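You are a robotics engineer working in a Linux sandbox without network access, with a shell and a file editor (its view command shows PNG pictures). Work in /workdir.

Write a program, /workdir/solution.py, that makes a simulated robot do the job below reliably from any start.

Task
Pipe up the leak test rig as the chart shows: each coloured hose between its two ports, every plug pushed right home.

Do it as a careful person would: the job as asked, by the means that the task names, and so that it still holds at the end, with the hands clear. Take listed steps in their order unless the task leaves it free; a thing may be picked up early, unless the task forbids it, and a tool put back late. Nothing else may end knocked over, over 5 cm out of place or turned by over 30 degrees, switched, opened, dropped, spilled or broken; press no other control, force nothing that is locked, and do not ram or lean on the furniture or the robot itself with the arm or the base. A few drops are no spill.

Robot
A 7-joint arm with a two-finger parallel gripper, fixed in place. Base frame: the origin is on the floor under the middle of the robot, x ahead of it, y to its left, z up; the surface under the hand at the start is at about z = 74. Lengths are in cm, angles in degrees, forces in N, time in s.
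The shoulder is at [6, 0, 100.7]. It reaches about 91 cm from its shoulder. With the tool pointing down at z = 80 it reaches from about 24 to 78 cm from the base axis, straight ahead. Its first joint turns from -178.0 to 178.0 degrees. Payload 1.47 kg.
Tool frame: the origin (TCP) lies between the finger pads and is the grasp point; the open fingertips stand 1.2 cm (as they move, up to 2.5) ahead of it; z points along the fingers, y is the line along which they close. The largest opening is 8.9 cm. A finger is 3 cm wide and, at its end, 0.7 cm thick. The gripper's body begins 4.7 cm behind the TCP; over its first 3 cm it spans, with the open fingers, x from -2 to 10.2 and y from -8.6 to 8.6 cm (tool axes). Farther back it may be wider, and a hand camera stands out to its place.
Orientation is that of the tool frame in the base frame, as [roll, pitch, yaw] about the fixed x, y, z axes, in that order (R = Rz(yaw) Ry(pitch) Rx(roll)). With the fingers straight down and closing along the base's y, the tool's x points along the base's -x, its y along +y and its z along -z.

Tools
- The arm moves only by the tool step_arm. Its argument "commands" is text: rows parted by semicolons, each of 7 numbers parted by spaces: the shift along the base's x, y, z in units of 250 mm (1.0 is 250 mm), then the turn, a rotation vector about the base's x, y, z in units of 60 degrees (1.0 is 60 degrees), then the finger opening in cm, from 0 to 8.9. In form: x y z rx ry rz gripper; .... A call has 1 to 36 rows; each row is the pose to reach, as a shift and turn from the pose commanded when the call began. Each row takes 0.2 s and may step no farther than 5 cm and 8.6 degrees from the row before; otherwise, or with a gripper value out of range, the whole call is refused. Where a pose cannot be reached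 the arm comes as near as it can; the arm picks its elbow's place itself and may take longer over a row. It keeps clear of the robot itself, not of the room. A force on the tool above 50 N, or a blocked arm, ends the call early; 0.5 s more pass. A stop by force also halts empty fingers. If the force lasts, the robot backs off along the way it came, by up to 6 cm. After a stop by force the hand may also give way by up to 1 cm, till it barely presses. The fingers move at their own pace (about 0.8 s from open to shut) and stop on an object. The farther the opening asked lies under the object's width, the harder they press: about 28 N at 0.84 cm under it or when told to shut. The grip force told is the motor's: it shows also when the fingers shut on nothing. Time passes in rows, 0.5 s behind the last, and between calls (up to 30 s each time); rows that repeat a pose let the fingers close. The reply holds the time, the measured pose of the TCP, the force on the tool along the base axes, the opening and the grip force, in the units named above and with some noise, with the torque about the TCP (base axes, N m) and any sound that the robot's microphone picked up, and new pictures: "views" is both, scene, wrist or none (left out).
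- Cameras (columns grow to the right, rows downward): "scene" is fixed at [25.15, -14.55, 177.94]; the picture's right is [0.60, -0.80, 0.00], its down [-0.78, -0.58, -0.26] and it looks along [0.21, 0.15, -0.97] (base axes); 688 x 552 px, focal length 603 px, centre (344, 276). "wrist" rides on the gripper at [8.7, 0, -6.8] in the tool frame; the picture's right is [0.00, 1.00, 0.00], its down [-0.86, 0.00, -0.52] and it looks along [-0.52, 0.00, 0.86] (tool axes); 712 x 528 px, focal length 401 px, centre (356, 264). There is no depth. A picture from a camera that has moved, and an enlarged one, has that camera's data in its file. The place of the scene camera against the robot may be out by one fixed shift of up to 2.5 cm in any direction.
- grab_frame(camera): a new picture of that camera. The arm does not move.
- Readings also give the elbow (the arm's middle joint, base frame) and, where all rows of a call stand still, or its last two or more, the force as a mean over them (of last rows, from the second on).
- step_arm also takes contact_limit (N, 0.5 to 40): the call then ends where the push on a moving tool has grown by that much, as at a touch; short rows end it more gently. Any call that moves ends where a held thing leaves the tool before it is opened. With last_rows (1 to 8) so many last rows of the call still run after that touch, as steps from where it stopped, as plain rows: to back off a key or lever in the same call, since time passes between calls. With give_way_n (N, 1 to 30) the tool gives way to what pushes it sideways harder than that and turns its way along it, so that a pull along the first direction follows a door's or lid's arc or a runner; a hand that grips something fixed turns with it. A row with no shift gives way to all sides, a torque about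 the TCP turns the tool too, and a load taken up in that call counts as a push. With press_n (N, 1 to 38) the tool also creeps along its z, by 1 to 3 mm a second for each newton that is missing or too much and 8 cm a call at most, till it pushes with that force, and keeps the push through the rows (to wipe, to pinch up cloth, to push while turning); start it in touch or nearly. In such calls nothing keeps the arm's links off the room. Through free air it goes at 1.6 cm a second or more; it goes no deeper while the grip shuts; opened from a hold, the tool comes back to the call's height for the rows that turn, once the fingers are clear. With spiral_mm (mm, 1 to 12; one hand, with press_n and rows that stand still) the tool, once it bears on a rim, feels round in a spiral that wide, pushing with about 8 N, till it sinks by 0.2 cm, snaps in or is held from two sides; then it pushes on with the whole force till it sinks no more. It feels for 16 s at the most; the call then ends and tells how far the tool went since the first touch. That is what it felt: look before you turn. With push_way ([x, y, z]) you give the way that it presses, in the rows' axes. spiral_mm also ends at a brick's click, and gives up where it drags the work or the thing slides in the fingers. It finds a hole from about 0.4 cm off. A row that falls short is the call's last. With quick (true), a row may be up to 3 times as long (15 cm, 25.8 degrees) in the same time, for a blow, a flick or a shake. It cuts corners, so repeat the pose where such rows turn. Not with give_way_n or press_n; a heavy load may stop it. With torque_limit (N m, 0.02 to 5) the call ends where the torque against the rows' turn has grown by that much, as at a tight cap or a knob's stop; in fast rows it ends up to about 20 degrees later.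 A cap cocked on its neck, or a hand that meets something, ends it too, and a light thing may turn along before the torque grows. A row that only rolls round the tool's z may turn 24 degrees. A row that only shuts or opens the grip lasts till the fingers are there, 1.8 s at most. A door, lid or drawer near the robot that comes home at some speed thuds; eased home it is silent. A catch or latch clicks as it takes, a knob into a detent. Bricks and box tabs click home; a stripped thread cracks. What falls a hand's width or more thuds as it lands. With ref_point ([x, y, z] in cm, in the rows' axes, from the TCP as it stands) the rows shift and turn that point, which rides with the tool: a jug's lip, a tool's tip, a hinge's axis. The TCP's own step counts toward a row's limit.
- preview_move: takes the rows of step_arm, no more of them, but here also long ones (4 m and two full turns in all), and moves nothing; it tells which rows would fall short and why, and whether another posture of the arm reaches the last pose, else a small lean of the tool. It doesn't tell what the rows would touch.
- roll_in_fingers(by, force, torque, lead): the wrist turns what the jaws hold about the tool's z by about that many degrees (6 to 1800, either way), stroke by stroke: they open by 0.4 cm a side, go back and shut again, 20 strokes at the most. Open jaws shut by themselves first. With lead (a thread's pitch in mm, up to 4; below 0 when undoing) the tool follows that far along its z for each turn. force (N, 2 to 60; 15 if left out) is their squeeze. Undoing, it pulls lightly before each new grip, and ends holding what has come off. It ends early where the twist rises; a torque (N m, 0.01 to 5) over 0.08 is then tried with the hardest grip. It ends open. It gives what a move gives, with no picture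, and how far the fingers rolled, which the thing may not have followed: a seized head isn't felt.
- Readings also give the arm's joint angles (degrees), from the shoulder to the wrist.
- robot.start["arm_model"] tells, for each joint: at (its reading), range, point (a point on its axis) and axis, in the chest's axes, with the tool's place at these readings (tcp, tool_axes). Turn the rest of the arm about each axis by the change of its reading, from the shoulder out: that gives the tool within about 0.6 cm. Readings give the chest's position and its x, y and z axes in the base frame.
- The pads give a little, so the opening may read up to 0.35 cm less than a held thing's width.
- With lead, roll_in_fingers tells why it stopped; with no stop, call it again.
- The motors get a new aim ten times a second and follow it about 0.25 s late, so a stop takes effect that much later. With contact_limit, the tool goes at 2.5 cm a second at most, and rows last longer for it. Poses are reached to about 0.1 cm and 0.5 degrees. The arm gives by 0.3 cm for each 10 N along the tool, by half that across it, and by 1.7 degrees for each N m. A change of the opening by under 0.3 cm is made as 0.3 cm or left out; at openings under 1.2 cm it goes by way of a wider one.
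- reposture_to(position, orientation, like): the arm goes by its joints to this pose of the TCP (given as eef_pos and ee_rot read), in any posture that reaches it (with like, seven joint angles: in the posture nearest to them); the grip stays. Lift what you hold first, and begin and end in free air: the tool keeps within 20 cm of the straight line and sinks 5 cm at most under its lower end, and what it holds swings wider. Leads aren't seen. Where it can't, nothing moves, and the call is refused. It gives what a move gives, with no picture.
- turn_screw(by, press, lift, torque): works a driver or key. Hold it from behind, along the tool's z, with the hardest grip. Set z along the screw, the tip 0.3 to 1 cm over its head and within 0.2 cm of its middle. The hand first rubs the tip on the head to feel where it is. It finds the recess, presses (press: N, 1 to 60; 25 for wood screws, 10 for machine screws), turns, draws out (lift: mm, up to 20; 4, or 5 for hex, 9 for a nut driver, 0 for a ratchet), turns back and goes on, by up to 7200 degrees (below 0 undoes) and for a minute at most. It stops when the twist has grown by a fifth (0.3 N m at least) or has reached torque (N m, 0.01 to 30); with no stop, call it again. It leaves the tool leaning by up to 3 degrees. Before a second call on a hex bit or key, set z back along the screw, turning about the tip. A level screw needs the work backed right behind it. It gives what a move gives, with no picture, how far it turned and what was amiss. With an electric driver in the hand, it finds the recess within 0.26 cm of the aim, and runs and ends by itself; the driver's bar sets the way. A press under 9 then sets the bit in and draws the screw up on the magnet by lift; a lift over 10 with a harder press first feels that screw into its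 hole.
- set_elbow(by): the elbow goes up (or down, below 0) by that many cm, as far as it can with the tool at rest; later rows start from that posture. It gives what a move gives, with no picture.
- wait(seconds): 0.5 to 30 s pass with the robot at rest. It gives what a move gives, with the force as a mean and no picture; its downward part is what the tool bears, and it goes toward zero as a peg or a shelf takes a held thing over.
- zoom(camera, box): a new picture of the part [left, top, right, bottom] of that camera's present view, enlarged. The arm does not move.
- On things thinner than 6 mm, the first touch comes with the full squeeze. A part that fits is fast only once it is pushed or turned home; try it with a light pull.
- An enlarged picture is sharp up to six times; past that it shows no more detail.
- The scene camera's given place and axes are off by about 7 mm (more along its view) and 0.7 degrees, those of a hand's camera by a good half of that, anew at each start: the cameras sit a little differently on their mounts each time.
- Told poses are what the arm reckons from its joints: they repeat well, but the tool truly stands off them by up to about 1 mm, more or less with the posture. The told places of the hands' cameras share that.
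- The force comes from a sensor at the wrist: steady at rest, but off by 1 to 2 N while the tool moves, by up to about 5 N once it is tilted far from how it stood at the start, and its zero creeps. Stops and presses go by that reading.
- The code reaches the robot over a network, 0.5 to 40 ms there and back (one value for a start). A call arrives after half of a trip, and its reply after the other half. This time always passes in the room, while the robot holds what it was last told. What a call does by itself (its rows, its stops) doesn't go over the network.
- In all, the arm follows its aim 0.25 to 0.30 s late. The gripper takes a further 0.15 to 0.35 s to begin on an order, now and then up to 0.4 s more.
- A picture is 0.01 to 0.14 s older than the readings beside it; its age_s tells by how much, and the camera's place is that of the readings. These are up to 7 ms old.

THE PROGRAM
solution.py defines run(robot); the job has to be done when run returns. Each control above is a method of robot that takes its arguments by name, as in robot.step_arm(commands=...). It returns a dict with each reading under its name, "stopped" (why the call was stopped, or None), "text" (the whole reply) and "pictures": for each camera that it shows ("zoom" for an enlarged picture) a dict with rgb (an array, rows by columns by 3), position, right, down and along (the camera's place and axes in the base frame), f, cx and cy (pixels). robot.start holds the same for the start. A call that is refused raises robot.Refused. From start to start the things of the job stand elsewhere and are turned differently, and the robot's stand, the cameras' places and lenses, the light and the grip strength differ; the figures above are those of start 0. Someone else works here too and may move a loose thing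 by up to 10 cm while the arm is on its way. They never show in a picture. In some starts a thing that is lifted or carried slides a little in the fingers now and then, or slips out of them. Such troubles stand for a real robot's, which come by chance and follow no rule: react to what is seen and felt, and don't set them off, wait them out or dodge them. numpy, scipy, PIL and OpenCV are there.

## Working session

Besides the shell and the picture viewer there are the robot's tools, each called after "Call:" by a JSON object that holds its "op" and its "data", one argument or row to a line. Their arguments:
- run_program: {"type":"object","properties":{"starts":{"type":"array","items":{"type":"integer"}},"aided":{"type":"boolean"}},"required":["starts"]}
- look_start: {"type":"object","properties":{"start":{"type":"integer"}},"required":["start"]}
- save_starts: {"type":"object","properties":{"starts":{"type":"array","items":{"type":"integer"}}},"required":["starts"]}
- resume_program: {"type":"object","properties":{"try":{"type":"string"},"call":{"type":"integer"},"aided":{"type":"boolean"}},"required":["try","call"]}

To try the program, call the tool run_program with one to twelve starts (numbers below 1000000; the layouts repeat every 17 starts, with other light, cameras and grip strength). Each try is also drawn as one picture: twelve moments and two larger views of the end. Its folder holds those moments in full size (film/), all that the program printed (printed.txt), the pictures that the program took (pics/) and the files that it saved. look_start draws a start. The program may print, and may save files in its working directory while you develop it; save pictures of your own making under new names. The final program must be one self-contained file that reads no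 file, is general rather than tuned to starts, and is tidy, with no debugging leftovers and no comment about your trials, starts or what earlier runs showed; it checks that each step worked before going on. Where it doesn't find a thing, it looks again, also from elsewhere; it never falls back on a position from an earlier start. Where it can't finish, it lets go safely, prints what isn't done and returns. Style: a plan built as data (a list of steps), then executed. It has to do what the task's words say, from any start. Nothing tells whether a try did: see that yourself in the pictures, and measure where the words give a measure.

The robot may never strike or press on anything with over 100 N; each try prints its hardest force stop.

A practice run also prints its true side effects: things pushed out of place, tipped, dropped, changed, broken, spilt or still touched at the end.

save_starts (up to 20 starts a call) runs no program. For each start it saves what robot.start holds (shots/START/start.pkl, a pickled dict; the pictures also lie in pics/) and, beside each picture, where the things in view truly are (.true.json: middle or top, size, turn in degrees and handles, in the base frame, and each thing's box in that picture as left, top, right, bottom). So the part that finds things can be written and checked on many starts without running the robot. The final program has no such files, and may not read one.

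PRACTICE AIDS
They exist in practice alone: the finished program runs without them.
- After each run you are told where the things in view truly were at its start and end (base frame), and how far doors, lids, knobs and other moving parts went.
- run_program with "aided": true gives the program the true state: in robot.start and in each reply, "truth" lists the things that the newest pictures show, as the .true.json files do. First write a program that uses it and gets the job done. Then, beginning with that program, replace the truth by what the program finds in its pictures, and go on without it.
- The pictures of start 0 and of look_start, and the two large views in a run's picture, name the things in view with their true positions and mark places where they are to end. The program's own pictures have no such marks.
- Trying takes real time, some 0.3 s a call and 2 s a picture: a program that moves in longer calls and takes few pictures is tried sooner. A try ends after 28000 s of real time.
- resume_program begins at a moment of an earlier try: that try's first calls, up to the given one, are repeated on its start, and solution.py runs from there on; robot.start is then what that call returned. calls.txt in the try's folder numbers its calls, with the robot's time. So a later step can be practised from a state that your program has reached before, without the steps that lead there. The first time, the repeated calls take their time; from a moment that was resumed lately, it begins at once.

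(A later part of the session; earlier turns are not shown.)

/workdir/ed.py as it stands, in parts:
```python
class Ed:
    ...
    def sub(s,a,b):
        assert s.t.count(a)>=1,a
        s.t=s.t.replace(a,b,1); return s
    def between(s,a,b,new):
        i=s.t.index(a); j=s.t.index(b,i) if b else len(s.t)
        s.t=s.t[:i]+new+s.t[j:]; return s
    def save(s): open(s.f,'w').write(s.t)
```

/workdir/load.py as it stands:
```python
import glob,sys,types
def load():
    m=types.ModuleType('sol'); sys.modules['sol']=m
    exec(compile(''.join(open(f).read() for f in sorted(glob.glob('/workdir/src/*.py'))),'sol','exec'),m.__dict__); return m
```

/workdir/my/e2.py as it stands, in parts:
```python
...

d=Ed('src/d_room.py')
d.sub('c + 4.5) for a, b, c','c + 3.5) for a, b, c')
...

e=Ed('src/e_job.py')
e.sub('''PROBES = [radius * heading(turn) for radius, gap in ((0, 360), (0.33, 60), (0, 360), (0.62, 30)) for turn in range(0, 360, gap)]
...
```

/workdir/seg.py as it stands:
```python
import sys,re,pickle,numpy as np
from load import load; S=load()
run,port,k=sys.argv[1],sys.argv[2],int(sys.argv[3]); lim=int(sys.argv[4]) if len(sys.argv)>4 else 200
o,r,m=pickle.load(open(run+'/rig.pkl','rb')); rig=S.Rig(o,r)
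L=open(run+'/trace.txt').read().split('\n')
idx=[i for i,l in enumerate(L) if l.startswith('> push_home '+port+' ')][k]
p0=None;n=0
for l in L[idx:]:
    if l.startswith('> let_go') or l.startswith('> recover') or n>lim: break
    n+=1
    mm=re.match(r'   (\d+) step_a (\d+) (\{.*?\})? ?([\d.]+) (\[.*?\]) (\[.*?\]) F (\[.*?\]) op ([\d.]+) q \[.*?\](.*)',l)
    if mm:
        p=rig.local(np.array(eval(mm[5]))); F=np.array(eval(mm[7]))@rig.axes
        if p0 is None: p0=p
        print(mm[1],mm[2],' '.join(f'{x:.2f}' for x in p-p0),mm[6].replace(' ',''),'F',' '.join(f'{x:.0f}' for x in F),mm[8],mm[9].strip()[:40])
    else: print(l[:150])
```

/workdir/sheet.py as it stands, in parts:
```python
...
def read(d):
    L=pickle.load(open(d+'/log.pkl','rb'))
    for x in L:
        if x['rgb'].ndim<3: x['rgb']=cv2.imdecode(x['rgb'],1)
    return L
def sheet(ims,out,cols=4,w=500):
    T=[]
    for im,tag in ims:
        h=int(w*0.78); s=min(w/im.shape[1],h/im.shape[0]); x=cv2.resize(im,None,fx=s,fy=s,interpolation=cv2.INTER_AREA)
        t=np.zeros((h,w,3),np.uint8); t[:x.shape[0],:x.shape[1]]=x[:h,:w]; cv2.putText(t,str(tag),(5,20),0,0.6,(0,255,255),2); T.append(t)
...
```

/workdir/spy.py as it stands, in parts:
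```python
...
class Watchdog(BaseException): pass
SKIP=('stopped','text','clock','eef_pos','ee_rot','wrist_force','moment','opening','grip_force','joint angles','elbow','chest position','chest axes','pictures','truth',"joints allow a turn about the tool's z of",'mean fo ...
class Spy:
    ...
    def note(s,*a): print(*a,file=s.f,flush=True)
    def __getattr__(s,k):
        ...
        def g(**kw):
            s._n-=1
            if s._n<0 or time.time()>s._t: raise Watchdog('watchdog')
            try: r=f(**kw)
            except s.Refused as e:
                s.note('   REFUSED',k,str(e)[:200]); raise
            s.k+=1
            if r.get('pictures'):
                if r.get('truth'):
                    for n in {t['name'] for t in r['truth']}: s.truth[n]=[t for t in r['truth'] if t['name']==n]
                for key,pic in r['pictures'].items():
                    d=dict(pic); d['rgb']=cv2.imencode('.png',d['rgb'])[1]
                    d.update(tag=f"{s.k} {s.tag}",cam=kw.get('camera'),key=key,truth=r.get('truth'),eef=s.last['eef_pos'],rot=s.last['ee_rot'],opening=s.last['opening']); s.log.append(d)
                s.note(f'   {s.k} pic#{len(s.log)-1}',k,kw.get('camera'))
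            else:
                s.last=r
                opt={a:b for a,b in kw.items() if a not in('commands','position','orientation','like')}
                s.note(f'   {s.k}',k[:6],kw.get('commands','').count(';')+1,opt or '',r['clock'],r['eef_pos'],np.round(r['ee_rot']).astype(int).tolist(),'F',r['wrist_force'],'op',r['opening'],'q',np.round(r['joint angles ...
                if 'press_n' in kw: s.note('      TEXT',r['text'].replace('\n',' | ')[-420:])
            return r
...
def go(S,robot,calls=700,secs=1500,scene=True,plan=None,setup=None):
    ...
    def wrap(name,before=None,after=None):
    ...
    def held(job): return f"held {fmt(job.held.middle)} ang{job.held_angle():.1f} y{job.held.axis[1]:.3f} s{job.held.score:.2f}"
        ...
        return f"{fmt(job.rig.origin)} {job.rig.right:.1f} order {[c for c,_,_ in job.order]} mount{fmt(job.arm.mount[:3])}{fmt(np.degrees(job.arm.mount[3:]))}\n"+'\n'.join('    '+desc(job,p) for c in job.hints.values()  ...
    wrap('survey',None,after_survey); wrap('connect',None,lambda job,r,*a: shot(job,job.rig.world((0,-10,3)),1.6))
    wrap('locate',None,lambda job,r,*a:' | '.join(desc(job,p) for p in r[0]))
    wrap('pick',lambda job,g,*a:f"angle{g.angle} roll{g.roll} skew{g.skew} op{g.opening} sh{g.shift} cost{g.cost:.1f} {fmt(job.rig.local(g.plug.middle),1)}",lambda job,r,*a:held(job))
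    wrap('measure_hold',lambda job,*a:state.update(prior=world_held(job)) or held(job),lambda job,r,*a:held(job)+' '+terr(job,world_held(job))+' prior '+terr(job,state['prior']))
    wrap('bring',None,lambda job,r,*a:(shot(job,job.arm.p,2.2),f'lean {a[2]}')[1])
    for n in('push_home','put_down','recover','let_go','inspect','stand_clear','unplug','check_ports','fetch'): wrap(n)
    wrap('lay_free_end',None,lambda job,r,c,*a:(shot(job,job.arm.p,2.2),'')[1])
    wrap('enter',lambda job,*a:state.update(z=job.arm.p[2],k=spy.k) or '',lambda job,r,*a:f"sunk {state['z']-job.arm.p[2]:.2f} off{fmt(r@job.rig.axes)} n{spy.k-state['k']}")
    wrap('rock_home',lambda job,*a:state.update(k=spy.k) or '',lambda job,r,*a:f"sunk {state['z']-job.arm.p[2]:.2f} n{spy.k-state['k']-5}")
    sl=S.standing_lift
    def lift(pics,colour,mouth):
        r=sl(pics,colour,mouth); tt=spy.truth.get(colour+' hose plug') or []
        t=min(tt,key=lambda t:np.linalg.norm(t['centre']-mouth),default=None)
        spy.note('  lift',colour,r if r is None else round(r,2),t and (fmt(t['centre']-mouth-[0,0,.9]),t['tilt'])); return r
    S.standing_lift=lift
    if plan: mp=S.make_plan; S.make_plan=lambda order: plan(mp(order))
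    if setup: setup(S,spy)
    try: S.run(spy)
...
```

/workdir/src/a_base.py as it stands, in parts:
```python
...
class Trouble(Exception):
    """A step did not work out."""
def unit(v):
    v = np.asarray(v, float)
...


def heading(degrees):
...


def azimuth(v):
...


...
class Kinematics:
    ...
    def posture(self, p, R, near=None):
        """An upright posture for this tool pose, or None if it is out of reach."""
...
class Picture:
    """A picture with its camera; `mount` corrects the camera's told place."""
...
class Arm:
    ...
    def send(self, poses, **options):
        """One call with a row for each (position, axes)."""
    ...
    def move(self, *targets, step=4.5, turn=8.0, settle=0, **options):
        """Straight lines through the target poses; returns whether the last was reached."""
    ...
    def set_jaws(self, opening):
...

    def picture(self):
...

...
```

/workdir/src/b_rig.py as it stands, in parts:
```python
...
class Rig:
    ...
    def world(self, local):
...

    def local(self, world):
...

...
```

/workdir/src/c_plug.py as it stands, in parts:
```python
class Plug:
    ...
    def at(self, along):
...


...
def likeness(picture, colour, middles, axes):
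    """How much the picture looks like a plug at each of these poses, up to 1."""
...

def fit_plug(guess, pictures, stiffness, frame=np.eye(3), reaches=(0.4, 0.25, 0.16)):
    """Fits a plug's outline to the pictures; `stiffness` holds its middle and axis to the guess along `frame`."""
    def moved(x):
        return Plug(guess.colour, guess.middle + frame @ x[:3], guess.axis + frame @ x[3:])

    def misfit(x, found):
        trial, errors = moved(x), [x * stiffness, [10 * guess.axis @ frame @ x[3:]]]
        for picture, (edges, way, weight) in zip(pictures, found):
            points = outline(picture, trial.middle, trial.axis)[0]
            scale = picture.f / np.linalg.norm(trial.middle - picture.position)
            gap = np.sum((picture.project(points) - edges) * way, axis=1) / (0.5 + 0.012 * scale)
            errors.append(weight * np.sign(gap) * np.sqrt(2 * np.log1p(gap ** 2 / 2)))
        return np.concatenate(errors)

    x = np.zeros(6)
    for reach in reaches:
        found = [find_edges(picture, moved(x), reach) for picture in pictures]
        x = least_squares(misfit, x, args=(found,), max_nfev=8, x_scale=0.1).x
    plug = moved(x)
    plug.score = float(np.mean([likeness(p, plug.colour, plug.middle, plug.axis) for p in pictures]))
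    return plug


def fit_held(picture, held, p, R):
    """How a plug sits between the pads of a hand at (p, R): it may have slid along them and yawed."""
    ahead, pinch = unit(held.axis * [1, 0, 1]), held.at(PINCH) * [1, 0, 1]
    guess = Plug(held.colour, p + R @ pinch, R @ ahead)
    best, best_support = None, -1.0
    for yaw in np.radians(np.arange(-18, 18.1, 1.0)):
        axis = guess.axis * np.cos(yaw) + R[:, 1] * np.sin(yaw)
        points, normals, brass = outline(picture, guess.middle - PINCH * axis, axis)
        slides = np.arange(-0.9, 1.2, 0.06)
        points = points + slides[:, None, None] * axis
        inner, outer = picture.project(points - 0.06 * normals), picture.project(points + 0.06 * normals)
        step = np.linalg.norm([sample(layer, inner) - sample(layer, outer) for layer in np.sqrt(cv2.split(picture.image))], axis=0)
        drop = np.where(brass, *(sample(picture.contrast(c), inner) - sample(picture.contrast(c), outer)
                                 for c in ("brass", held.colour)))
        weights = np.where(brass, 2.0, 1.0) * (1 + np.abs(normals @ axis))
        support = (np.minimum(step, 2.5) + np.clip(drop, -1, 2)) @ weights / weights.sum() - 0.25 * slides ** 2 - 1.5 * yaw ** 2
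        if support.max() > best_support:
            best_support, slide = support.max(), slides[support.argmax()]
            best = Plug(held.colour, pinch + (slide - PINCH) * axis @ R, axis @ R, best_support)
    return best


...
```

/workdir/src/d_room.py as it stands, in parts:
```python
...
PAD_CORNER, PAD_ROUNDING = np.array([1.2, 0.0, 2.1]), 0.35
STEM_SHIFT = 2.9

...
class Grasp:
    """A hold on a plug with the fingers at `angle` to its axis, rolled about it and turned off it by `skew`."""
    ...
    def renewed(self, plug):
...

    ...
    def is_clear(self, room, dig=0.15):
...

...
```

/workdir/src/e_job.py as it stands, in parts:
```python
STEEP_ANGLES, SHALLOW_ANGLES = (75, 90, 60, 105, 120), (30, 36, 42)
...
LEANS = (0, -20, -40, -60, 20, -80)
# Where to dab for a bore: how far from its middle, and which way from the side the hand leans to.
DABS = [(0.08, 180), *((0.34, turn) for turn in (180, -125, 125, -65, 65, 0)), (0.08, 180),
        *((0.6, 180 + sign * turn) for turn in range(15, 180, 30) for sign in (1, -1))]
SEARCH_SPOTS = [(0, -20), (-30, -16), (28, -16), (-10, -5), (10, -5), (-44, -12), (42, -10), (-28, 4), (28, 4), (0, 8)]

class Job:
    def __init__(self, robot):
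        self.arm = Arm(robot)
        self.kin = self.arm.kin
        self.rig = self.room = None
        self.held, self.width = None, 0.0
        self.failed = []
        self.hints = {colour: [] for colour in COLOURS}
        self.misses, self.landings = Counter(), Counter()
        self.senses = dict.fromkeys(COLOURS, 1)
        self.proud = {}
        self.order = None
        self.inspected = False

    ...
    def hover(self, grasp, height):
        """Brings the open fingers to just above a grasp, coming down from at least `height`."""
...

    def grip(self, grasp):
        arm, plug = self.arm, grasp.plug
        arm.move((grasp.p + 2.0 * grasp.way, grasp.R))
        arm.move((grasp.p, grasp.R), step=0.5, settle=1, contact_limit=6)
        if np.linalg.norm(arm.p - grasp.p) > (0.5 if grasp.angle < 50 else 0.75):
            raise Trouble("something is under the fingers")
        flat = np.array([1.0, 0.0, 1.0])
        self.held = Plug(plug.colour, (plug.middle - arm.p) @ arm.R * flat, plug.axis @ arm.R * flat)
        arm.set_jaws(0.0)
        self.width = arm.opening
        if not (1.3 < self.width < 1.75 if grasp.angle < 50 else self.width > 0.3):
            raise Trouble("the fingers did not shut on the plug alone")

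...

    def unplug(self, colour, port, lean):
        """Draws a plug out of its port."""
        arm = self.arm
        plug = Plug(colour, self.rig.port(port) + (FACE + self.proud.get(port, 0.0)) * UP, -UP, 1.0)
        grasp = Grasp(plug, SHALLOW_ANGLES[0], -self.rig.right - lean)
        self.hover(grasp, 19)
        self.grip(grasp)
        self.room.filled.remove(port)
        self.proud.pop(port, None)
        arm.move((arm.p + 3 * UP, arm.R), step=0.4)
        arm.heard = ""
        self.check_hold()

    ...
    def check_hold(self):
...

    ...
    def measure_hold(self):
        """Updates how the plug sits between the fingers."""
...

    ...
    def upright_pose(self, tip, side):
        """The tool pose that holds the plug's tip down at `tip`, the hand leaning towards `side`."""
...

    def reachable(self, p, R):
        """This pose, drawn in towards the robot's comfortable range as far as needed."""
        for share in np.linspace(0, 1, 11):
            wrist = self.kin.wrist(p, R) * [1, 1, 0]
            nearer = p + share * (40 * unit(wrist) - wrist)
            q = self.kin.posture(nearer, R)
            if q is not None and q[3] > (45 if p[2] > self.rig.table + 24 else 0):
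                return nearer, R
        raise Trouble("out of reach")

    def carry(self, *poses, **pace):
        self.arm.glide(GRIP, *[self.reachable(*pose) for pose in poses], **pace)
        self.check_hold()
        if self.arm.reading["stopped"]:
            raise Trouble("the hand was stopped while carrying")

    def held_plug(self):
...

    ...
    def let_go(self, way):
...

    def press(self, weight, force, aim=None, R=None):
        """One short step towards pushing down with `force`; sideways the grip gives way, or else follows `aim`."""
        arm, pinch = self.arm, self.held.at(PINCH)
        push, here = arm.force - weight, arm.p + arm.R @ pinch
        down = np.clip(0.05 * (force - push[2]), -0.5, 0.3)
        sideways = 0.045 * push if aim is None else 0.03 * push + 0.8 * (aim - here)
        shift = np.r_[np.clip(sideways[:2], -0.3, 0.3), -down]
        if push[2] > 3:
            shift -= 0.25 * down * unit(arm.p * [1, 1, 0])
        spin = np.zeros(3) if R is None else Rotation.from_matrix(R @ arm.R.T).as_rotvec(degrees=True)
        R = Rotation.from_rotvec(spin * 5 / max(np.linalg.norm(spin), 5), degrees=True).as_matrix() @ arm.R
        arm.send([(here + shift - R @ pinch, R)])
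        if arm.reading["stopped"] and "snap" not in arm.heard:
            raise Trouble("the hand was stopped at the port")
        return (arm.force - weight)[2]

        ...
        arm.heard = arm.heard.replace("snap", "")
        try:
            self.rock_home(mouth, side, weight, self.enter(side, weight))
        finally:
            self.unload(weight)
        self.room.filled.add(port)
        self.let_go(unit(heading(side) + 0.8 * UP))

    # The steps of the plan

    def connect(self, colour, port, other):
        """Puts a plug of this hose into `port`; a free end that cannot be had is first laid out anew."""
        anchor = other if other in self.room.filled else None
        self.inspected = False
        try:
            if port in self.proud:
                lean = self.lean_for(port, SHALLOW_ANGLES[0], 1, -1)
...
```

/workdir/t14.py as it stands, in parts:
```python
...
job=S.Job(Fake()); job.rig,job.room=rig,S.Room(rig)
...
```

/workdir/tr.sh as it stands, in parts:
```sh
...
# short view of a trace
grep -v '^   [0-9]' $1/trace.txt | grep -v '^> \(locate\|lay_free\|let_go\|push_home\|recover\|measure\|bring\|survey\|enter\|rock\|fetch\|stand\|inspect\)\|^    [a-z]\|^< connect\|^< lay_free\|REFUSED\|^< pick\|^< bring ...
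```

```bash
cd /workdir && cp -r src my/src_020 && cat > my/e3.py <<'E'
from ed import Ed
e=Ed('src/e_job.py')
e.between("# Where to dab for a bore","SEARCH_SPOTS",'''# Where to dab for a bore, as places along a sunflower spiral.
DABS = (0, 1, 2, 3, 0, 4, 5, 6, 7, 8, 9, *np.arange(0.5, 6), *range(10, 26))
# How far a plug stands above its seat when it rests on the port's catch.
CATCH = 0.55
''')
e.between("    def grip(self, grasp):","    def unplug(self",'''    def shut_on(self, plug):
        arm, flat = self.arm, np.array([1.0, 0.0, 1.0])
        self.held = Plug(plug.colour, (plug.middle - arm.p) @ arm.R * flat, plug.axis @ arm.R * flat)
        arm.set_jaws(0.0)
        self.width = arm.opening

    def grip(self, grasp):
        arm = self.arm
        arm.move((grasp.p + 2.0 * grasp.way, grasp.R))
        arm.move((grasp.p, grasp.R), step=0.5, settle=1, contact_limit=6)
        if np.linalg.norm(arm.p - grasp.p) > (0.5 if grasp.angle < 50 else 0.75):
            raise Trouble("something is under the fingers")
        self.shut_on(grasp.plug)
        if not (1.3 < self.width < 1.75 if grasp.angle < 50 else self.width > 0.3):
            raise Trouble("the fingers did not shut on the plug alone")

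    def pick(self, grasp, pictures):
        """Takes a loose plug, with two more looks on the way down, as the hand may nudge its hose."""
        self.hover(grasp, 19 if grasp.plug.middle[2] > self.rig.table + 1.3 else 9)
        near = self.arm.picture()
        plug = follow_plug(fit_plug(grasp.plug, pictures + [near], np.array([1, 1, 1, 2, 2, 2.0]), (0.4, 0.25)), near)
        if plug.score < 0.6 or not grasp.renewed(plug).is_clear(self.room, 0.8):
            raise Trouble("the plug is no longer where it was seen")
        aim = grasp.renewed(plug)
        self.arm.move((aim.p + 2.4 * aim.way, aim.R), settle=1)
        nearer = follow_plug(plug, self.arm.picture())
        if nearer.score > 0.7 and np.linalg.norm(nearer.at(PINCH) - plug.at(PINCH)) > 0.25:
            aim = grasp.renewed(nearer)
        self.grip(aim)
        self.hints[plug.colour] = [other for other in self.hints[plug.colour] if other is not grasp.plug]
        sag = Rotation.from_euler("y", 2, degrees=True)
        self.held = Plug(plug.colour, self.held.middle - 0.1 * np.cross([0, 1, 0], self.held.axis), sag.apply(self.held.axis))
        self.arm.move((self.arm.p + 8 * grasp.way, self.arm.R), step=2.5)
        self.check_hold()

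''')
e.between("    def reachable(self, p, R):","    def carry(self",'''    def reachable(self, p, R):
        """This pose, drawn in towards the robot's comfortable range and turned as far as needed."""
        for turn, share in itertools.product((0, -20, 20, -45, 45), np.linspace(0, 1, 11)):
            turned = Rotation.from_euler("z", turn, degrees=True).as_matrix() @ R
            wrist = self.kin.wrist(p, turned) * [1, 1, 0]
            nearer = p + share * (40 * unit(wrist) - wrist)
            q = self.kin.posture(nearer, turned)
            if q is not None and q[3] > (45 if p[2] > self.rig.table + 24 else 0):
                return nearer, turned
        raise Trouble("out of reach")

''')
e.between("    def press(self, weight","    # The steps of the plan",'''    def press(self, force, aim=None, R=None):
        """One short step towards pushing down with `force`; sideways the grip gives way, or else follows `aim`."""
        arm, pinch = self.arm, self.held.at(PINCH)
        push, here = arm.force - self.weight, arm.p + arm.R @ pinch
        down = np.clip(0.05 * (force - push[2]), -0.6, 0.4 if push[2] > 3 else 0.3)
        sideways = 0.045 * push if aim is None else 0.03 * push + 0.8 * (aim - here)
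        shift = np.r_[np.clip(sideways[:2], -0.3, 0.3), -down]
        if push[2] > 3:
            shift -= 0.25 * down * unit(arm.p * [1, 1, 0])
        spin = np.zeros(3) if R is None else Rotation.from_matrix(R @ arm.R.T).as_rotvec(degrees=True)
        R = Rotation.from_rotvec(spin * 5 / max(np.linalg.norm(spin), 5), degrees=True).as_matrix() @ arm.R
        arm.send([(here + shift - R @ pinch, R)])
        if arm.reading["stopped"] and not self.has_snapped():
            raise Trouble("the hand was stopped at the port")
        return (arm.force - self.weight)[2]

    def unload(self):
        for _ in range(5):
            if (self.arm.force - self.weight)[2] > 4:
                self.press(-3.0)

    def has_snapped(self):
        return "snap" in self.arm.heard

    def sunk(self, mouth):
        """How far the held plug's tip is reckoned to be below a port's mouth."""
        return (mouth - self.held_plug().at(TIP))[2]

    def enter(self, mouth, side):
        """Feels for the bore with the plug's stem, dab by dab; returns the depth at which it first bore there."""
        arm, start, R, rims = self.arm, self.arm.p, self.arm.R, []
        for place in DABS:
            spot, rim = start + 0.135 * np.sqrt(place) * heading(side + 42.5 + 137.5 * place), min(rims, default=-0.12)
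            if rims:
                self.unload()
                arm.move((np.r_[arm.p[:2], start[2] + 0.5], R))
                arm.move((spot + 0.2 * UP, R), (spot - (rim + 0.25) * UP, R))
            for _ in range(8):
                if self.press(10.0) > 4.5 or self.sunk(mouth) > 1.3:
                    break
            touch = self.sunk(mouth)
            if rim + 0.17 < touch < 1.3:
                for _ in range(3):
                    self.press(18.0)
                if self.sunk(mouth) > min(touch + 0.2, rim + 0.45 if rims else 0.75):
                    return touch
            if self.has_snapped():
                return touch
            rims.append(min(touch, 0.3))
        raise Trouble("the plug does not find the bore")

    def rocking(self, mouth, side, slant, count):
        """Places for the pinch, with tool axes, that rock the plug about its stem in a widening spiral round `slant`."""
        pivot, level = mouth - 0.5 * UP, self.arm.R
        stalk = (self.held_plug().at(PINCH) - pivot) * [1, 1, 0] + 2.9 * UP
        for radius in 1.5 * np.sqrt(np.r_[0, 0, 0, 0:count]):
            angle = 2.3 * radius - 3.5
            tilt = radius * (1.15 * np.cos(angle) * heading(side - 90) - 0.85 * np.sin(angle) * heading(side))
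            turn = Rotation.from_rotvec(slant + tilt, degrees=True).as_matrix()
            yield pivot + turn @ stalk, turn @ level

    def work_in(self, mouth, side, touch):
        """Rocks the stem down the bore till the plug would stand by itself."""
        offset = (self.held_plug().at(PINCH) - mouth) * [1, 1, 0]
        slant = np.degrees(np.cross(offset, UP) / 10 / max(np.linalg.norm(offset), 0.5))
        for number, (aim, R) in enumerate(self.rocking(mouth, side, slant, 30)):
            if self.has_snapped() or number > 3 and self.sunk(mouth) > min(touch + 0.38, 0.95):
                return
            self.press(20.0 if number < 4 else 16.0, aim, R)
        raise Trouble("the plug jams in the bore")

    def seat(self, mouth, side):
        """Takes the standing plug by its neck and pushes on its shoulder till it has snapped in and is right home."""
        arm = self.arm
        self.unload()
        lift = 0.0 if self.has_snapped() else CATCH
        plug = Plug(self.held.colour, np.r_[self.held_plug().at(PINCH)[:2], mouth[2] + FACE + lift], -UP)
        grasp = Grasp(plug, SHALLOW_ANGLES[0], -side, shift=NECK_SHIFT)
        arm.set_jaws(2.1)
        arm.move((grasp.p, grasp.R), step=0.7, settle=1)
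        self.shut_on(plug)
        if self.width < 0.5 and not self.has_snapped():
            raise Trouble("the plug fell out of the bore")
        for number, (aim, R) in enumerate(self.rocking(mouth, side, np.zeros(3), 18)):
            snapped = self.has_snapped()
            if self.press(min(22 + number, 32), aim, R) > 15 and snapped or self.sunk(mouth) > 2.4:
                break
        if not self.has_snapped():
            raise Trouble("the plug did not snap in")

    def push_home(self, port, side):
        arm, mouth = self.arm, self.rig.port(port)
        self.measure_hold()
        arm.move(self.upright_pose(mouth + 0.4 * UP - 0.1 * heading(side), side), step=1.2, settle=2)
        self.weight = np.array(arm.reading.get("mean force", arm.force), float)
        arm.heard = arm.heard.replace("snap", "")
        try:
            self.work_in(mouth, side, self.enter(mouth, side))
            self.seat(mouth, side)
        finally:
            self.unload()
        self.room.filled.add(port)
        self.let_go(unit(heading(side) + 0.8 * UP))

''')
e.sub("        self.held, self.width = None, 0.0\n","        self.held, self.width, self.weight = None, 0.0, np.zeros(3)\n")
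e.save()
e=Ed('src/d_room.py'); e.sub("STEM_SHIFT = 2.9","STEM_SHIFT, NECK_SHIFT = 2.9, -1.6"); e.save()
e=Ed('src/c_plug.py')
e.sub("def fit_plug(guess, pictures, stiffness, frame=np.eye(3), reaches=(0.4, 0.25, 0.16)):","def fit_plug(guess, pictures, stiffness, reaches=(0.4, 0.25, 0.16)):")
e.sub("holds its middle and axis to the guess along `frame`.","holds its middle and axis to the guess.")
e.sub("guess.middle + frame @ x[:3], guess.axis + frame @ x[3:]","guess.middle + x[:3], guess.axis + x[3:]")
e.sub("10 * guess.axis @ frame @ x[3:]","10 * guess.axis @ x[3:]")
e.sub("def fit_held(",'''def follow_plug(plug, picture):
    """The plug as a nearer picture shows it; it may have been pushed a little along the ground."""
    stiffness = np.array([3, 3, 60, 3, 3, 100.0])
    stayed = fit_plug(plug, [picture], stiffness, (0.3, 0.16))
    if stayed.score > 0.8:
        return stayed
    steps, turns = np.arange(-2.7, 2.8, 0.3), np.arange(-40, 41, 8.0)
    shifts = np.array(list(itertools.product(steps, steps, [0.0])))[:, None]
    middles, axes = np.broadcast_arrays(plug.middle + shifts, Rotation.from_rotvec(np.outer(turns, UP), degrees=True).apply(plug.axis))
    scores = likeness(picture, plug.colour, middles, axes) - 0.04 * np.linalg.norm(shifts, axis=-1) - 0.001 * np.abs(turns)
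    best = np.unravel_index(scores.argmax(), scores.shape)
    pushed = fit_plug(Plug(plug.colour, middles[best], axes[best]), [picture], stiffness, (0.3, 0.16))
    return pushed if pushed.score > stayed.score + 0.15 else stayed


def fit_held(''')
e.save()
e=Ed('spy.py')
e.sub("'mean force')","'mean force','stops so far')")
e.between("    wrap('enter',","    sl=S.standing_lift",'''    def kk(job,*a): state.update(k=spy.k); return ''
    wrap('enter',kk,lambda job,r,m,*a:f"sunk {r:.2f}>{job.sunk(m):.2f} n{spy.k-state['k']}")
    wrap('work_in',kk,lambda job,r,m,*a:f"{job.sunk(m):.2f}{'S'*job.has_snapped()} n{spy.k-state['k']}")
    wrap('seat',kk,lambda job,r,m,*a:f"{job.sunk(m):.2f} w{job.width} F{job.arm.force[2]:.0f} n{spy.k-state['k']}")
    fp=S.follow_plug
    def follow(p,pic):
        r=fp(p,pic); spy.note(f'  f{np.linalg.norm(r.at(-.9)-p.at(-.9)):.1f}/{r.score:.2f}'); return r
    S.follow_plug=follow
''')
e.sub("'F',r['wrist_force'],'op'","'F',r['wrist_force'],'M',r['moment'],'op'")
e.save()
E
PYTHONPATH=. python my/e3.py && grep -n "frame=" src/*.py; sed -i 's/\\|enter\\|rock\\|fetch/\\|enter\\|work_in\\|seat\\|fetch/; s/s\/^< rock_home sunk\/  rock\//s\/^< work_in\/  in\/;s\/^< seat\/  seat\//' tr.sh; sed -i 's/F (\\\[.\*?\\\]) op/F (\\[.*?\\]) (?:M \\[.*?\\] )?op/' seg.py; python - <<'E'
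import sheet,pickle,numpy as np
from load import load; S=load()
L=sheet.read('runs/020_start5'); o,r,m=pickle.load(open('runs/020_start5/rig.pkl','rb')); rig=S.Rig(o,r)
for i,p,az in((87,(-0.7,-16.1,1.0),18),(91,(2.9,-15.9,1.0),-3),(95,(-4.3,-16,1),19)):
    f=S.follow_plug(S.Plug('yellow',rig.world(p),S.heading(r+az)),S.Picture(L[i],m))
    t=min([t for t in L[i]['truth'] if t['name']=='yellow hose plug'],key=lambda t:np.linalg.norm(t['centre']-f.middle))
    print(rig.local(f.middle).round(1),round(S.azimuth(f.axis)-r),round(f.score,2),(f.middle-t['centre']).round(2),t['tilt'])
E
python t14.py runs/019_start2 | tr '\n' ';' | cut -c1-500
```

```text
[  3.  -16.1   1. ] -12 1.0 [-0.1  -0.13  0.1 ] 92
[  2.9 -16.    1. ] -9 1.0 [-0.05 -0.15  0.1 ] 90
[ -4.3 -16.7   1. ] 41 0.64 [-4.28  4.75  0.1 ] 93
blue 36 0 0 3.0 4.0 0.3; lean 0; back 180; put [-33.  -14.    0.8] -180.0; lean 180;green 42 -10 0 3.0 1.8 0.6; lean 0; back 180; put [ -0.  -23.    0.8] -150.0; lean 180;
```

```bash
cd /workdir; ls; ls my runs | head -100; wc -l src/*.py my/src/*.py 2>/dev/null; cat solution.py
```

```text
__pycache__
ba0.py
col.py
dev.py
ed.py
exp.py
exp2.py
g.py
load.py
my
pics
prof.py
runs
seg.py
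sheet.py
shots
solution.py
spy.py
src
start0
t1.py
t10.py
t11.py
t12.py
t13.py
t14.py
t15.py
t16.py
t2.py
t3.py
t4.py
t5.py
t6.py
t7.py
t8.py
t9.py
tr.sh
my:
a.png
b.png
cal6.pkl
dev_solution.py
e1.py
e2.py
e3.py
layouts.pkl
s1.png
scenes0.png
scenes1.png
scenes2.png
sheet.png
src_020
src_old
wrists.png

runs:
002_start15
003_start6
004_start6
005_start6
006_start6
007_start6
009_start0
009_start10
009_start13
009_start14
009_start15
009_start2
009_start3
009_start4
009_start8
010_start0
010_start13
010_start3
010_start6
011_start20
011_start23
011_start3
011_start6
012_start0
012_start10
012_start13
012_start8
013_start0
014_start0
014_start10
014_start13
014_start8
015_start13
016_start13
017_start13
018_start0
018_start10
018_start13
018_start8
019_start11
019_start13
019_start2
019_start8
020_start1
020_start14
020_start25
020_start5
021_start5
022_start14
023_start5
  338 src/a_base.py
   87 src/b_rig.py
  204 src/c_plug.py
  220 src/d_room.py
  612 src/e_job.py
 1461 total
import sys
sys.path.insert(0,'/workdir')
from load import load; S=load()
import spy
def run(robot): spy.go(S,robot,calls=1500,secs=2500)
```

```bash
cd /workdir; cat src/a_base.py src/b_rig.py
```

```text
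"""Pipes up the leak test rig: five hoses, ten push-in plugs."""
import itertools
from collections import Counter

import cv2
import numpy as np
from scipy import ndimage
from scipy.optimize import least_squares
from scipy.spatial import cKDTree
from scipy.spatial.transform import Rotation, Slerp

UP = np.array([0.0, 0.0, 1.0])

# The rig in its own frame: u to the right, v to the back, w above the table; port B is at u = v = 0.
PORTS = {
    "IN": (-10.0, 0.0, 4.7), "A": (-5.0, 0.0, 4.7), "B": (0.0, 0.0, 4.7),
    "C": (5.0, 0.0, 4.7), "D": (10.0, 0.0, 4.7),
    "AIR": (-14.8, -8.8, 4.3), "SHUT": (-8.8, -9.8, 4.3), "OPEN": (-1.8, -9.8, 4.3),
    "FILL": (10.5, -9.8, 4.3), "SENSE": (15.0, -9.8, 4.3),
}
NOMINAL_TABLE = 74.0

# The rig's chart: each hose with its front and its back port.
CHART = [("blue", "AIR", "IN"), ("red", "OPEN", "A"), ("yellow", "SHUT", "B"),
         ("green", "SENSE", "C"), ("white", "FILL", "D")]
COLOURS = [colour for colour, _, _ in CHART]
HOSE_LENGTH = 36.0
# Hue, its spread and the least saturation.
HUES = {"blue": (218, 14, 0.42), "green": (136, 24, 0.44), "red": (6, 11, 0.46),
        "yellow": (47.5, 6, 0.58), "brass": (40, 12, 0.38)}

# A plug along its axis, from its middle towards its tip.
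TIP, FACE, PINCH, SHOULDER = 2.4, 0.9, -0.9, -1.5
BODY_RADIUS, STEM_RADIUS = 0.75, 0.28

# The hand in the tool frame.
LENS = np.array([8.7, 0.0, -6.8])
LENS_AXIS = np.array([-0.5155, 0.0, 0.8569])


class Trouble(Exception):
    """A step did not work out."""


def unit(v):
    v = np.asarray(v, float)
    return v / np.linalg.norm(v)


def heading(degrees):
    return np.array([np.cos(np.radians(degrees)), np.sin(np.radians(degrees)), 0.0])


def azimuth(v):
    return np.degrees(np.arctan2(v[1], v[0]))


def wrap(degrees):
    return (degrees + 180.0) % 360.0 - 180.0


def ramp(x, zero, one):
    return np.clip((x - zero) / (one - zero), 0, 1)


def sample(layer, pixels, outside=0.0):
    return ndimage.map_coordinates(layer, [pixels[..., 1], pixels[..., 0]], order=1, cval=outside)


def turn_between(a, b):
    return np.degrees(Rotation.from_matrix(b @ a.T).magnitude())


def hand_frame(side, tilt=0.0):
    """Tool axes with the camera towards azimuth `side`; `tilt` swings the fingers that way."""
    h, a = heading(side), np.radians(tilt)
    z = h * np.sin(a) - UP * np.cos(a)
    x = h * np.cos(a) + UP * np.sin(a)
    return np.column_stack([x, np.cross(z, x), z])


def viewpoint(target, side, tilt, distance):
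    """The tool pose whose camera looks at `target`."""
    R = hand_frame(side, tilt)
    return target - R @ (LENS + LENS_AXIS * distance), R


class Kinematics:
    def __init__(self, start):
        model = start["arm_model"]
        self.zero = np.array(model["at"], float)
        self.limits = np.array(model["range"], float)
        self.chest = np.array(start["chest position"], float)
        self.points = np.array(model["point"], float) + self.chest
        self.axes = np.array([unit(a) for a in model["axis"]])
        self.skews = [np.cross(np.eye(3), a) for a in self.axes]
        self.tcp = np.array(model["tcp"], float) + self.chest
        self.tool = Rotation.from_matrix(np.array(model["tool_axes"], float).T).as_matrix()
        self.shoulder = self.points[0]

    def forward(self, q):
        """Tool position and axes, and each joint's point and axis."""
        R, t, points, axes = np.eye(3), np.zeros(3), [], []
        for angle, p, a, K in zip(np.radians(q - self.zero), self.points, self.axes, self.skews):
            points.append(R @ p + t)
            axes.append(R @ a)
            E = np.eye(3) + np.sin(angle) * K + (1 - np.cos(angle)) * K @ K
            t, R = t + R @ (p - E @ p), R @ E
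        return R @ self.tcp + t, R @ self.tool, np.array(points), np.array(axes)

    def solve(self, p, R, seed):
        """Joint angles near `seed` with the elbow high, or None."""
        q = np.array(seed, float)
        low, high = self.limits[:, 0] + 3, self.limits[:, 1] - 3
        low[3], high[3] = 25.0, 153.0
        for i in range(45):
            x, Rq, points, axes = self.forward(q)
            error = np.r_[p - x, 20 * cv2.Rodrigues(R @ Rq.T)[0].ravel()]
            J = np.vstack([np.cross(axes, x - points).T, 20 * axes.T])
            free = ~(((q <= low) & (J.T @ error < 0)) | ((q >= high) & (J.T @ error > 0)))
            J = J * free
            inverse = J.T @ np.linalg.inv(J @ J.T + 0.5 * np.eye(6))
            pull = np.zeros(7)
            pull[2] = -0.4 * np.radians(q[2]) * (i < 20)
            step = np.degrees(inverse @ (error - J @ pull) + pull)
            largest = np.abs(step).max()
            q = np.clip(q + step * min(1.0, 25.0 / (largest + 1e-9)), low, high)
            if largest < 0.05:
                break
        return q if np.linalg.norm(error) < 0.15 and abs(q[2]) < 50 else None

    def wrist(self, p, R):
        """About where the wrist is for this tool pose, from the shoulder."""
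        return p - 24.7 * R[:, 2] - self.shoulder

    def posture(self, p, R, near=None):
        """An upright posture for this tool pose, or None if it is out of reach."""
        wrist = self.wrist(p, R)
        if not 32 < np.linalg.norm(wrist) < 71 or np.linalg.norm(wrist[:2]) < 19:
            return None
        bearing = azimuth(wrist)
        roll = -wrap(azimuth(R[:, 1]) + 90 - bearing)
        rolls = [roll] if abs(roll) < 140 else [roll, -roll]
        found = [self.solve(p, R, [bearing, 10, 0, 105, 0, 70, np.clip(r, -165, 165)]) for r in rolls]
        found = [q for q in found if q is not None and q[1] > -55 and abs(q[2]) < 30 and abs(q[4]) < 110 and -25 < q[5] < 165]
        ideal = np.zeros(7) if near is None else np.asarray(near)
        return min(found, key=lambda q: abs(q[2]) + 0.1 * abs(q[6] - ideal[6]), default=None)


def colour_cast(rgb):
    """The channel gains that the picture's grey things show."""
    sample = rgb[::4, ::4].reshape(-1, 3).astype(np.float32)
    top = sample.max(axis=1)
    greys = sample[(top - sample.min(axis=1) < 0.24 * top) & (top > 45) & (top < 235)]
    if len(greys) < 500:
        return np.ones(3, np.float32)
    return np.median(greys / greys.mean(axis=1, keepdims=True), axis=0)


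class Picture:
    """A picture with its camera; `mount` corrects the camera's told place."""

    def __init__(self, data, mount=np.zeros(6), cast=None):
        self.cast = colour_cast(data["rgb"]) if cast is None else cast
        self.image = cv2.GaussianBlur(data["rgb"].astype(np.float32) / self.cast, (0, 0), 0.6)
        self.size = np.array(self.image.shape[1::-1])
        self.layers = {}
        self.f = float(data["f"])
        self.centre = np.array([data["cx"], data["cy"]], float) - 0.5
        self.told = np.array(data["position"], float), np.column_stack([data["right"], data["down"], data["along"]])
        self.set_mount(mount)

    def set_mount(self, mount):
        position, axes = self.told
        self.position = position + axes @ mount[:3]
        self.axes = axes @ cv2.Rodrigues(np.array(mount[3:6], float))[0]

    def project(self, points):
        local = (points - self.position) @ self.axes
        return self.centre + self.f * local[..., :2] / np.maximum(local[..., 2:], 1e-3)

    def rays(self, pixels):
        flat = (np.asarray(pixels, float) - self.centre) / self.f
        return flat @ self.axes[:, :2].T + self.axes[:, 2]

    def on_level(self, pixels, z):
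        rays = self.rays(pixels)
        return self.position + rays * (z - self.position[2]) / np.minimum(rays[..., 2:], -1e-3)

    def shows(self, points, margin=0):
        uv = self.project(points)
        return np.all((uv >= margin) & (uv <= self.size - 1 - margin), axis=-1)

    def share(self, colour):
        """How far each pixel has this colour, 0 to 1."""
        if colour not in self.layers:
            hue, saturation, value = cv2.split(cv2.cvtColor(self.image, cv2.COLOR_RGB2HSV))
            if colour == "white":
                dull = value[(saturation < 0.2) & (value > 40)]
                table = np.percentile(dull, 25) if dull.size else 80.0
                layer = ramp(saturation, 0.24, 0.16) * ramp(value, 1.4 * table, 1.8 * table)
            else:
                middle, width, least = HUES[colour]
                layer = ramp(np.abs(wrap(hue - middle)), 1.4 * width, width)
                layer *= ramp(saturation, least - 0.1, least) * ramp(value, 22, 40)
            self.layers[colour] = layer
        return self.layers[colour]

    def hoses(self):
        """How far each pixel has the colour of any hose."""
        if "hoses" not in self.layers:
            self.layers["hoses"] = np.max([self.share(colour) for colour in COLOURS], axis=0)
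        return self.layers["hoses"]

    def strands(self, colour, scale):
        """The thin things of this colour, a little widened; `scale` is in pixels for each cm."""
        def disc(width):
            return cv2.getStructuringElement(cv2.MORPH_ELLIPSE, (int(width * scale) | 1,) * 2)
        mask = (self.share(colour) > 0.5).astype(np.uint8)
        broad = cv2.dilate(cv2.morphologyEx(mask, cv2.MORPH_OPEN, disc(2.0)), disc(1.0))
        thin = cv2.morphologyEx(mask & (1 - broad), cv2.MORPH_OPEN, disc(0.25))
        return cv2.dilate(thin, disc(0.4)).astype(np.float32)

    def contrast(self, colour):
        """A layer that drops where a thing of this colour ends."""
        if ("contrast", colour) not in self.layers:
            r, g, b = cv2.split(self.image)
            warm = np.minimum(r, 1.3 * g) - b
            layer = {"blue": b - r, "green": g - np.maximum(r, b), "red": r - g, "yellow": warm, "brass": warm,
                     "white": np.minimum(np.minimum(r, g), b) - 0.5 * np.abs(r - b)}[colour]
            self.layers["contrast", colour] = np.sqrt(np.maximum(layer, 0) + 25)
        return self.layers["contrast", colour]


class Arm:
    """Moves and pictures, with the last reading kept."""

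    def __init__(self, robot):
        self.robot = robot
        self.kin = Kinematics(robot.start)
        self.mount = np.zeros(6)
        self.cast = None
        self.jaws = 8.9
        self.heard = ""
        self.take(robot.start)

    def take(self, reply):
        self.reading = reply
        self.p = np.array(reply["eef_pos"], float)
        self.R = Rotation.from_euler("xyz", reply["ee_rot"], degrees=True).as_matrix()
        self.q = np.array(reply["joint angles"], float)
        self.force = np.array(reply["wrist_force"], float)
        self.opening = float(reply["opening"])
        self.heard += str(reply.get("heard") or "")
        return reply

    def send(self, poses, **options):
        """One call with a row for each (position, axes)."""
        rows = []
        for p, R in poses:
            turn = Rotation.from_matrix(R @ self.R.T).as_rotvec(degrees=True)
            rows.append(" ".join(f"{v:.5f}" for v in (*(p - self.p) / 25, *turn / 60, self.jaws)))
        try:
            return self.take(self.robot.step_arm(commands="; ".join(rows), **options))
        except self.robot.Refused as refusal:
            raise Trouble(f"a move was refused: {refusal}")

    def move(self, *targets, step=4.5, turn=8.0, settle=0, **options):
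        """Straight lines through the target poses; returns whether the last was reached."""
        poses, (p0, R0) = [], (self.p, self.R)
        for p, R in targets:
            spin = Rotation.from_matrix(R @ R0.T).as_rotvec()
            n = int(np.ceil(max(np.linalg.norm(p - p0) / step, np.degrees(np.linalg.norm(spin)) / turn, 1e-3)))
            poses += [(p0 + (p - p0) * k / n, Rotation.from_rotvec(spin * k / n).as_matrix() @ R0)
                      for k in range(1, n + 1)]
            p0, R0 = p, R
        poses += poses[-1:] * settle
        for first in range(0, len(poses), 36):
            chunk = poses[first:first + 36]
            self.send(chunk, **options)
            if self.reading["stopped"] or np.linalg.norm(self.p - chunk[-1][0]) > 0.45:
                return False
        return turn_between(self.R, R0) < 3

    def swing(self, q, pose=None, splits=2):
        """By the joints to this posture, whose tool pose may be given exactly."""
        p, R = pose or self.kin.forward(q)[:2]
        angles = Rotation.from_matrix(R).as_euler("xyz", degrees=True)
        try:
            self.take(self.robot.reposture_to(position=p.tolist(), orientation=angles.tolist(), like=q.tolist()))
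        except self.robot.Refused:
            if not splits:
                raise Trouble("the arm cannot get there")
            self.swing((self.q + q) / 2, None, splits - 1)
            self.swing(q, pose, splits - 1)

    def glide(self, point, *targets, step=3.5, ease=0):
        """Takes a point of the tool along straight lines, turning the way round that the joints allow.

        The pace rises and falls over `ease` rows, so that a hanging hose does not swing."""
        q0, p0, R0 = self.q, self.p, self.R
        places, turns = [p0 + R0 @ point], [R0]
        for p, R in targets:
            q = self.kin.posture(p, R, q0)
            if q is None:
                raise Trouble("out of reach")
            slack = [Rotation.from_matrix(S @ self.kin.forward(k)[1].T).as_rotvec() for S, k in ((R0, q0), (R, q))]
            for t in np.linspace(0, 1, 21)[1:]:
                tool, axes, joints, _ = self.kin.forward(q0 + t * (q - q0))
                S = Rotation.from_rotvec((1 - t) * slack[0] + t * slack[1]).as_matrix() @ axes
                place = (1 - t) * (p0 + R0 @ point) + t * (p + R @ point)
                wrist = joints[5] - self.kin.shoulder
                shifted = wrist + place - S @ point - tool
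                overreach = max(np.linalg.norm(shifted) - max(np.linalg.norm(wrist) + 0.1, 63), 0)
                places.append(place - overreach * unit(shifted))
                turns.append(S)
            q0, p0, R0 = q, p, R
        rows = np.maximum(np.linalg.norm(np.diff(places, axis=0), axis=1) / step,
                          np.array(list(map(turn_between, turns, turns[1:]))) / 7.0)
        knots = np.r_[0, np.cumsum(rows + 1e-6)]
        pace = np.convolve(np.ones(int(np.ceil(knots[-1]))), np.ones(ease + 1))
        times = np.minimum(np.cumsum(pace) / pace.sum(), 1) * knots[-1]
        axes = Slerp(knots, Rotation.from_matrix(turns))(times).as_matrix()
        path = np.column_stack([np.interp(times, knots, column) for column in np.transpose(places)])
        if not self.move(*zip(path - axes @ point, axes), step=4.9, turn=8.4) and not self.reading["stopped"]:
            self.swing(q0, (p0, R0))

    def set_jaws(self, opening):
        self.jaws = opening
        self.send([(self.p, self.R)])

    def picture(self):
        picture = Picture(self.robot.grab_frame(camera="wrist")["pictures"]["wrist"], self.mount)
        self.cast = picture.cast
        return picture

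    def close_up(self, box):
        return Picture(self.robot.zoom(camera="wrist", box=box)["pictures"]["zoom"], self.mount, self.cast)


def brass_rings(picture):
    """Pixel centres of brass patches with a bore in the middle."""
    r, g, b = cv2.split(picture.image)
    brass = (r - b > np.clip(0.24 * r, 18, 40)) & (g - b > 0.11 * r) & (r > 0.93 * g) & (r - g < 0.4 * r)
    outlines, nesting = cv2.findContours(brass.astype(np.uint8), cv2.RETR_CCOMP, cv2.CHAIN_APPROX_NONE)
    centres = []
    for outline, (_, _, child, parent) in zip(outlines, [] if nesting is None else nesting[0]):
        area = cv2.contourArea(outline)
        if parent >= 0 or child < 0 or area < 30 or area < 0.88 * cv2.contourArea(cv2.convexHull(outline)):
            continue
        m = cv2.moments(outline)
        centre = np.array([m["m10"], m["m01"]]) / m["m00"]
        level = picture.on_level(outline[:, 0].astype(float), NOMINAL_TABLE + 4.5)
        if 1.1 < cv2.contourArea(level[:, :2].astype(np.float32)) < 3.6 and picture.shows(level, 2).all():
            centres.append(centre)
    return np.array(centres).reshape(-1, 2)


class Rig:
    """The rig's frame: origin on the table under port B, `right` the azimuth of its u axis."""

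    def __init__(self, origin, right):
        self.origin, self.right = np.array(origin, float), float(right)
        self.table = self.origin[2]
        self.axes = np.column_stack([heading(right), heading(right + 90), UP])

    def world(self, local):
        return self.origin + np.asarray(local, float) @ self.axes.T

    def local(self, world):
        return (world - self.origin) @ self.axes

    def port(self, name):
        return self.world(PORTS[name])


def match_rig(picture):
    """The rig whose port pattern best explains the brass rings in the picture, or None."""
    seen = picture.on_level(brass_rings(picture), NOMINAL_TABLE + 4.5)[:, :2] @ [1, 1j]
    model = np.array([u + 1j * v for u, v, _ in PORTS.values()])
    best, best_score = None, 0.0
    for a, b in itertools.combinations(seen, 2):
        for i, j in itertools.permutations(range(len(model)), 2):
            span = model[j] - model[i]
            if abs(span) < 8 or abs(abs(b - a) / abs(span) - 1) > 0.06:
                continue
            spin = (b - a) / span
            gaps = np.abs((a + (model - model[i]) * spin)[:, None] - seen).min(axis=1)
            hits = gaps < 0.6
            score = hits.sum() - gaps[hits].mean()
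            if hits.sum() >= 6 and hits[:5].any() and hits[5:].sum() >= 2 and score > best_score:
                origin = a - model[i] * spin
                best, best_score = Rig([origin.real, origin.imag, NOMINAL_TABLE], np.angle(spin, deg=True)), score
    return best


def calibrate(rig, pictures):
    """Fits the rig's place and the camera's mounting to the ports in several pictures."""
    model = np.array(list(PORTS.values()))
    sightings = []
    for picture in pictures:
        picture.set_mount(np.zeros(6))
        rings = brass_rings(picture)
        gaps = np.linalg.norm(picture.on_level(rings, rig.table + 4.5)[:, None, :2] - rig.world(model)[:, :2], axis=2)
        near = gaps.min(axis=1) < 2.0
        if near.sum() >= 3:
            sightings.append((picture, model[gaps.argmin(axis=1)[near]], rings[near]))
    if len(sightings) < 3:
        raise Trouble("too few ports seen")

    def misfit(x):
        trial, errors = Rig(x[6:9], x[9]), []
        for picture, ports, rings in sightings:
            picture.set_mount(x[:6])
            points = trial.world(ports)
            depth = (points - picture.position) @ picture.axes[:, 2:]
            errors.append(((picture.project(points) - rings) * depth / picture.f).ravel() / 0.06)
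        return np.concatenate(errors + [x[:3] / 0.4, x[3:6] / 0.008])

    fit = least_squares(misfit, np.r_[np.zeros(6), rig.origin, rig.right], loss="soft_l1", x_scale="jac")
    if np.median(np.abs(fit.fun)) > 2:
        raise Trouble("the ports do not fit the rig's pattern")
    for picture in pictures:
        picture.set_mount(fit.x[:6])
    return Rig(fit.x[6:9], fit.x[9]), fit.x[:6]
```

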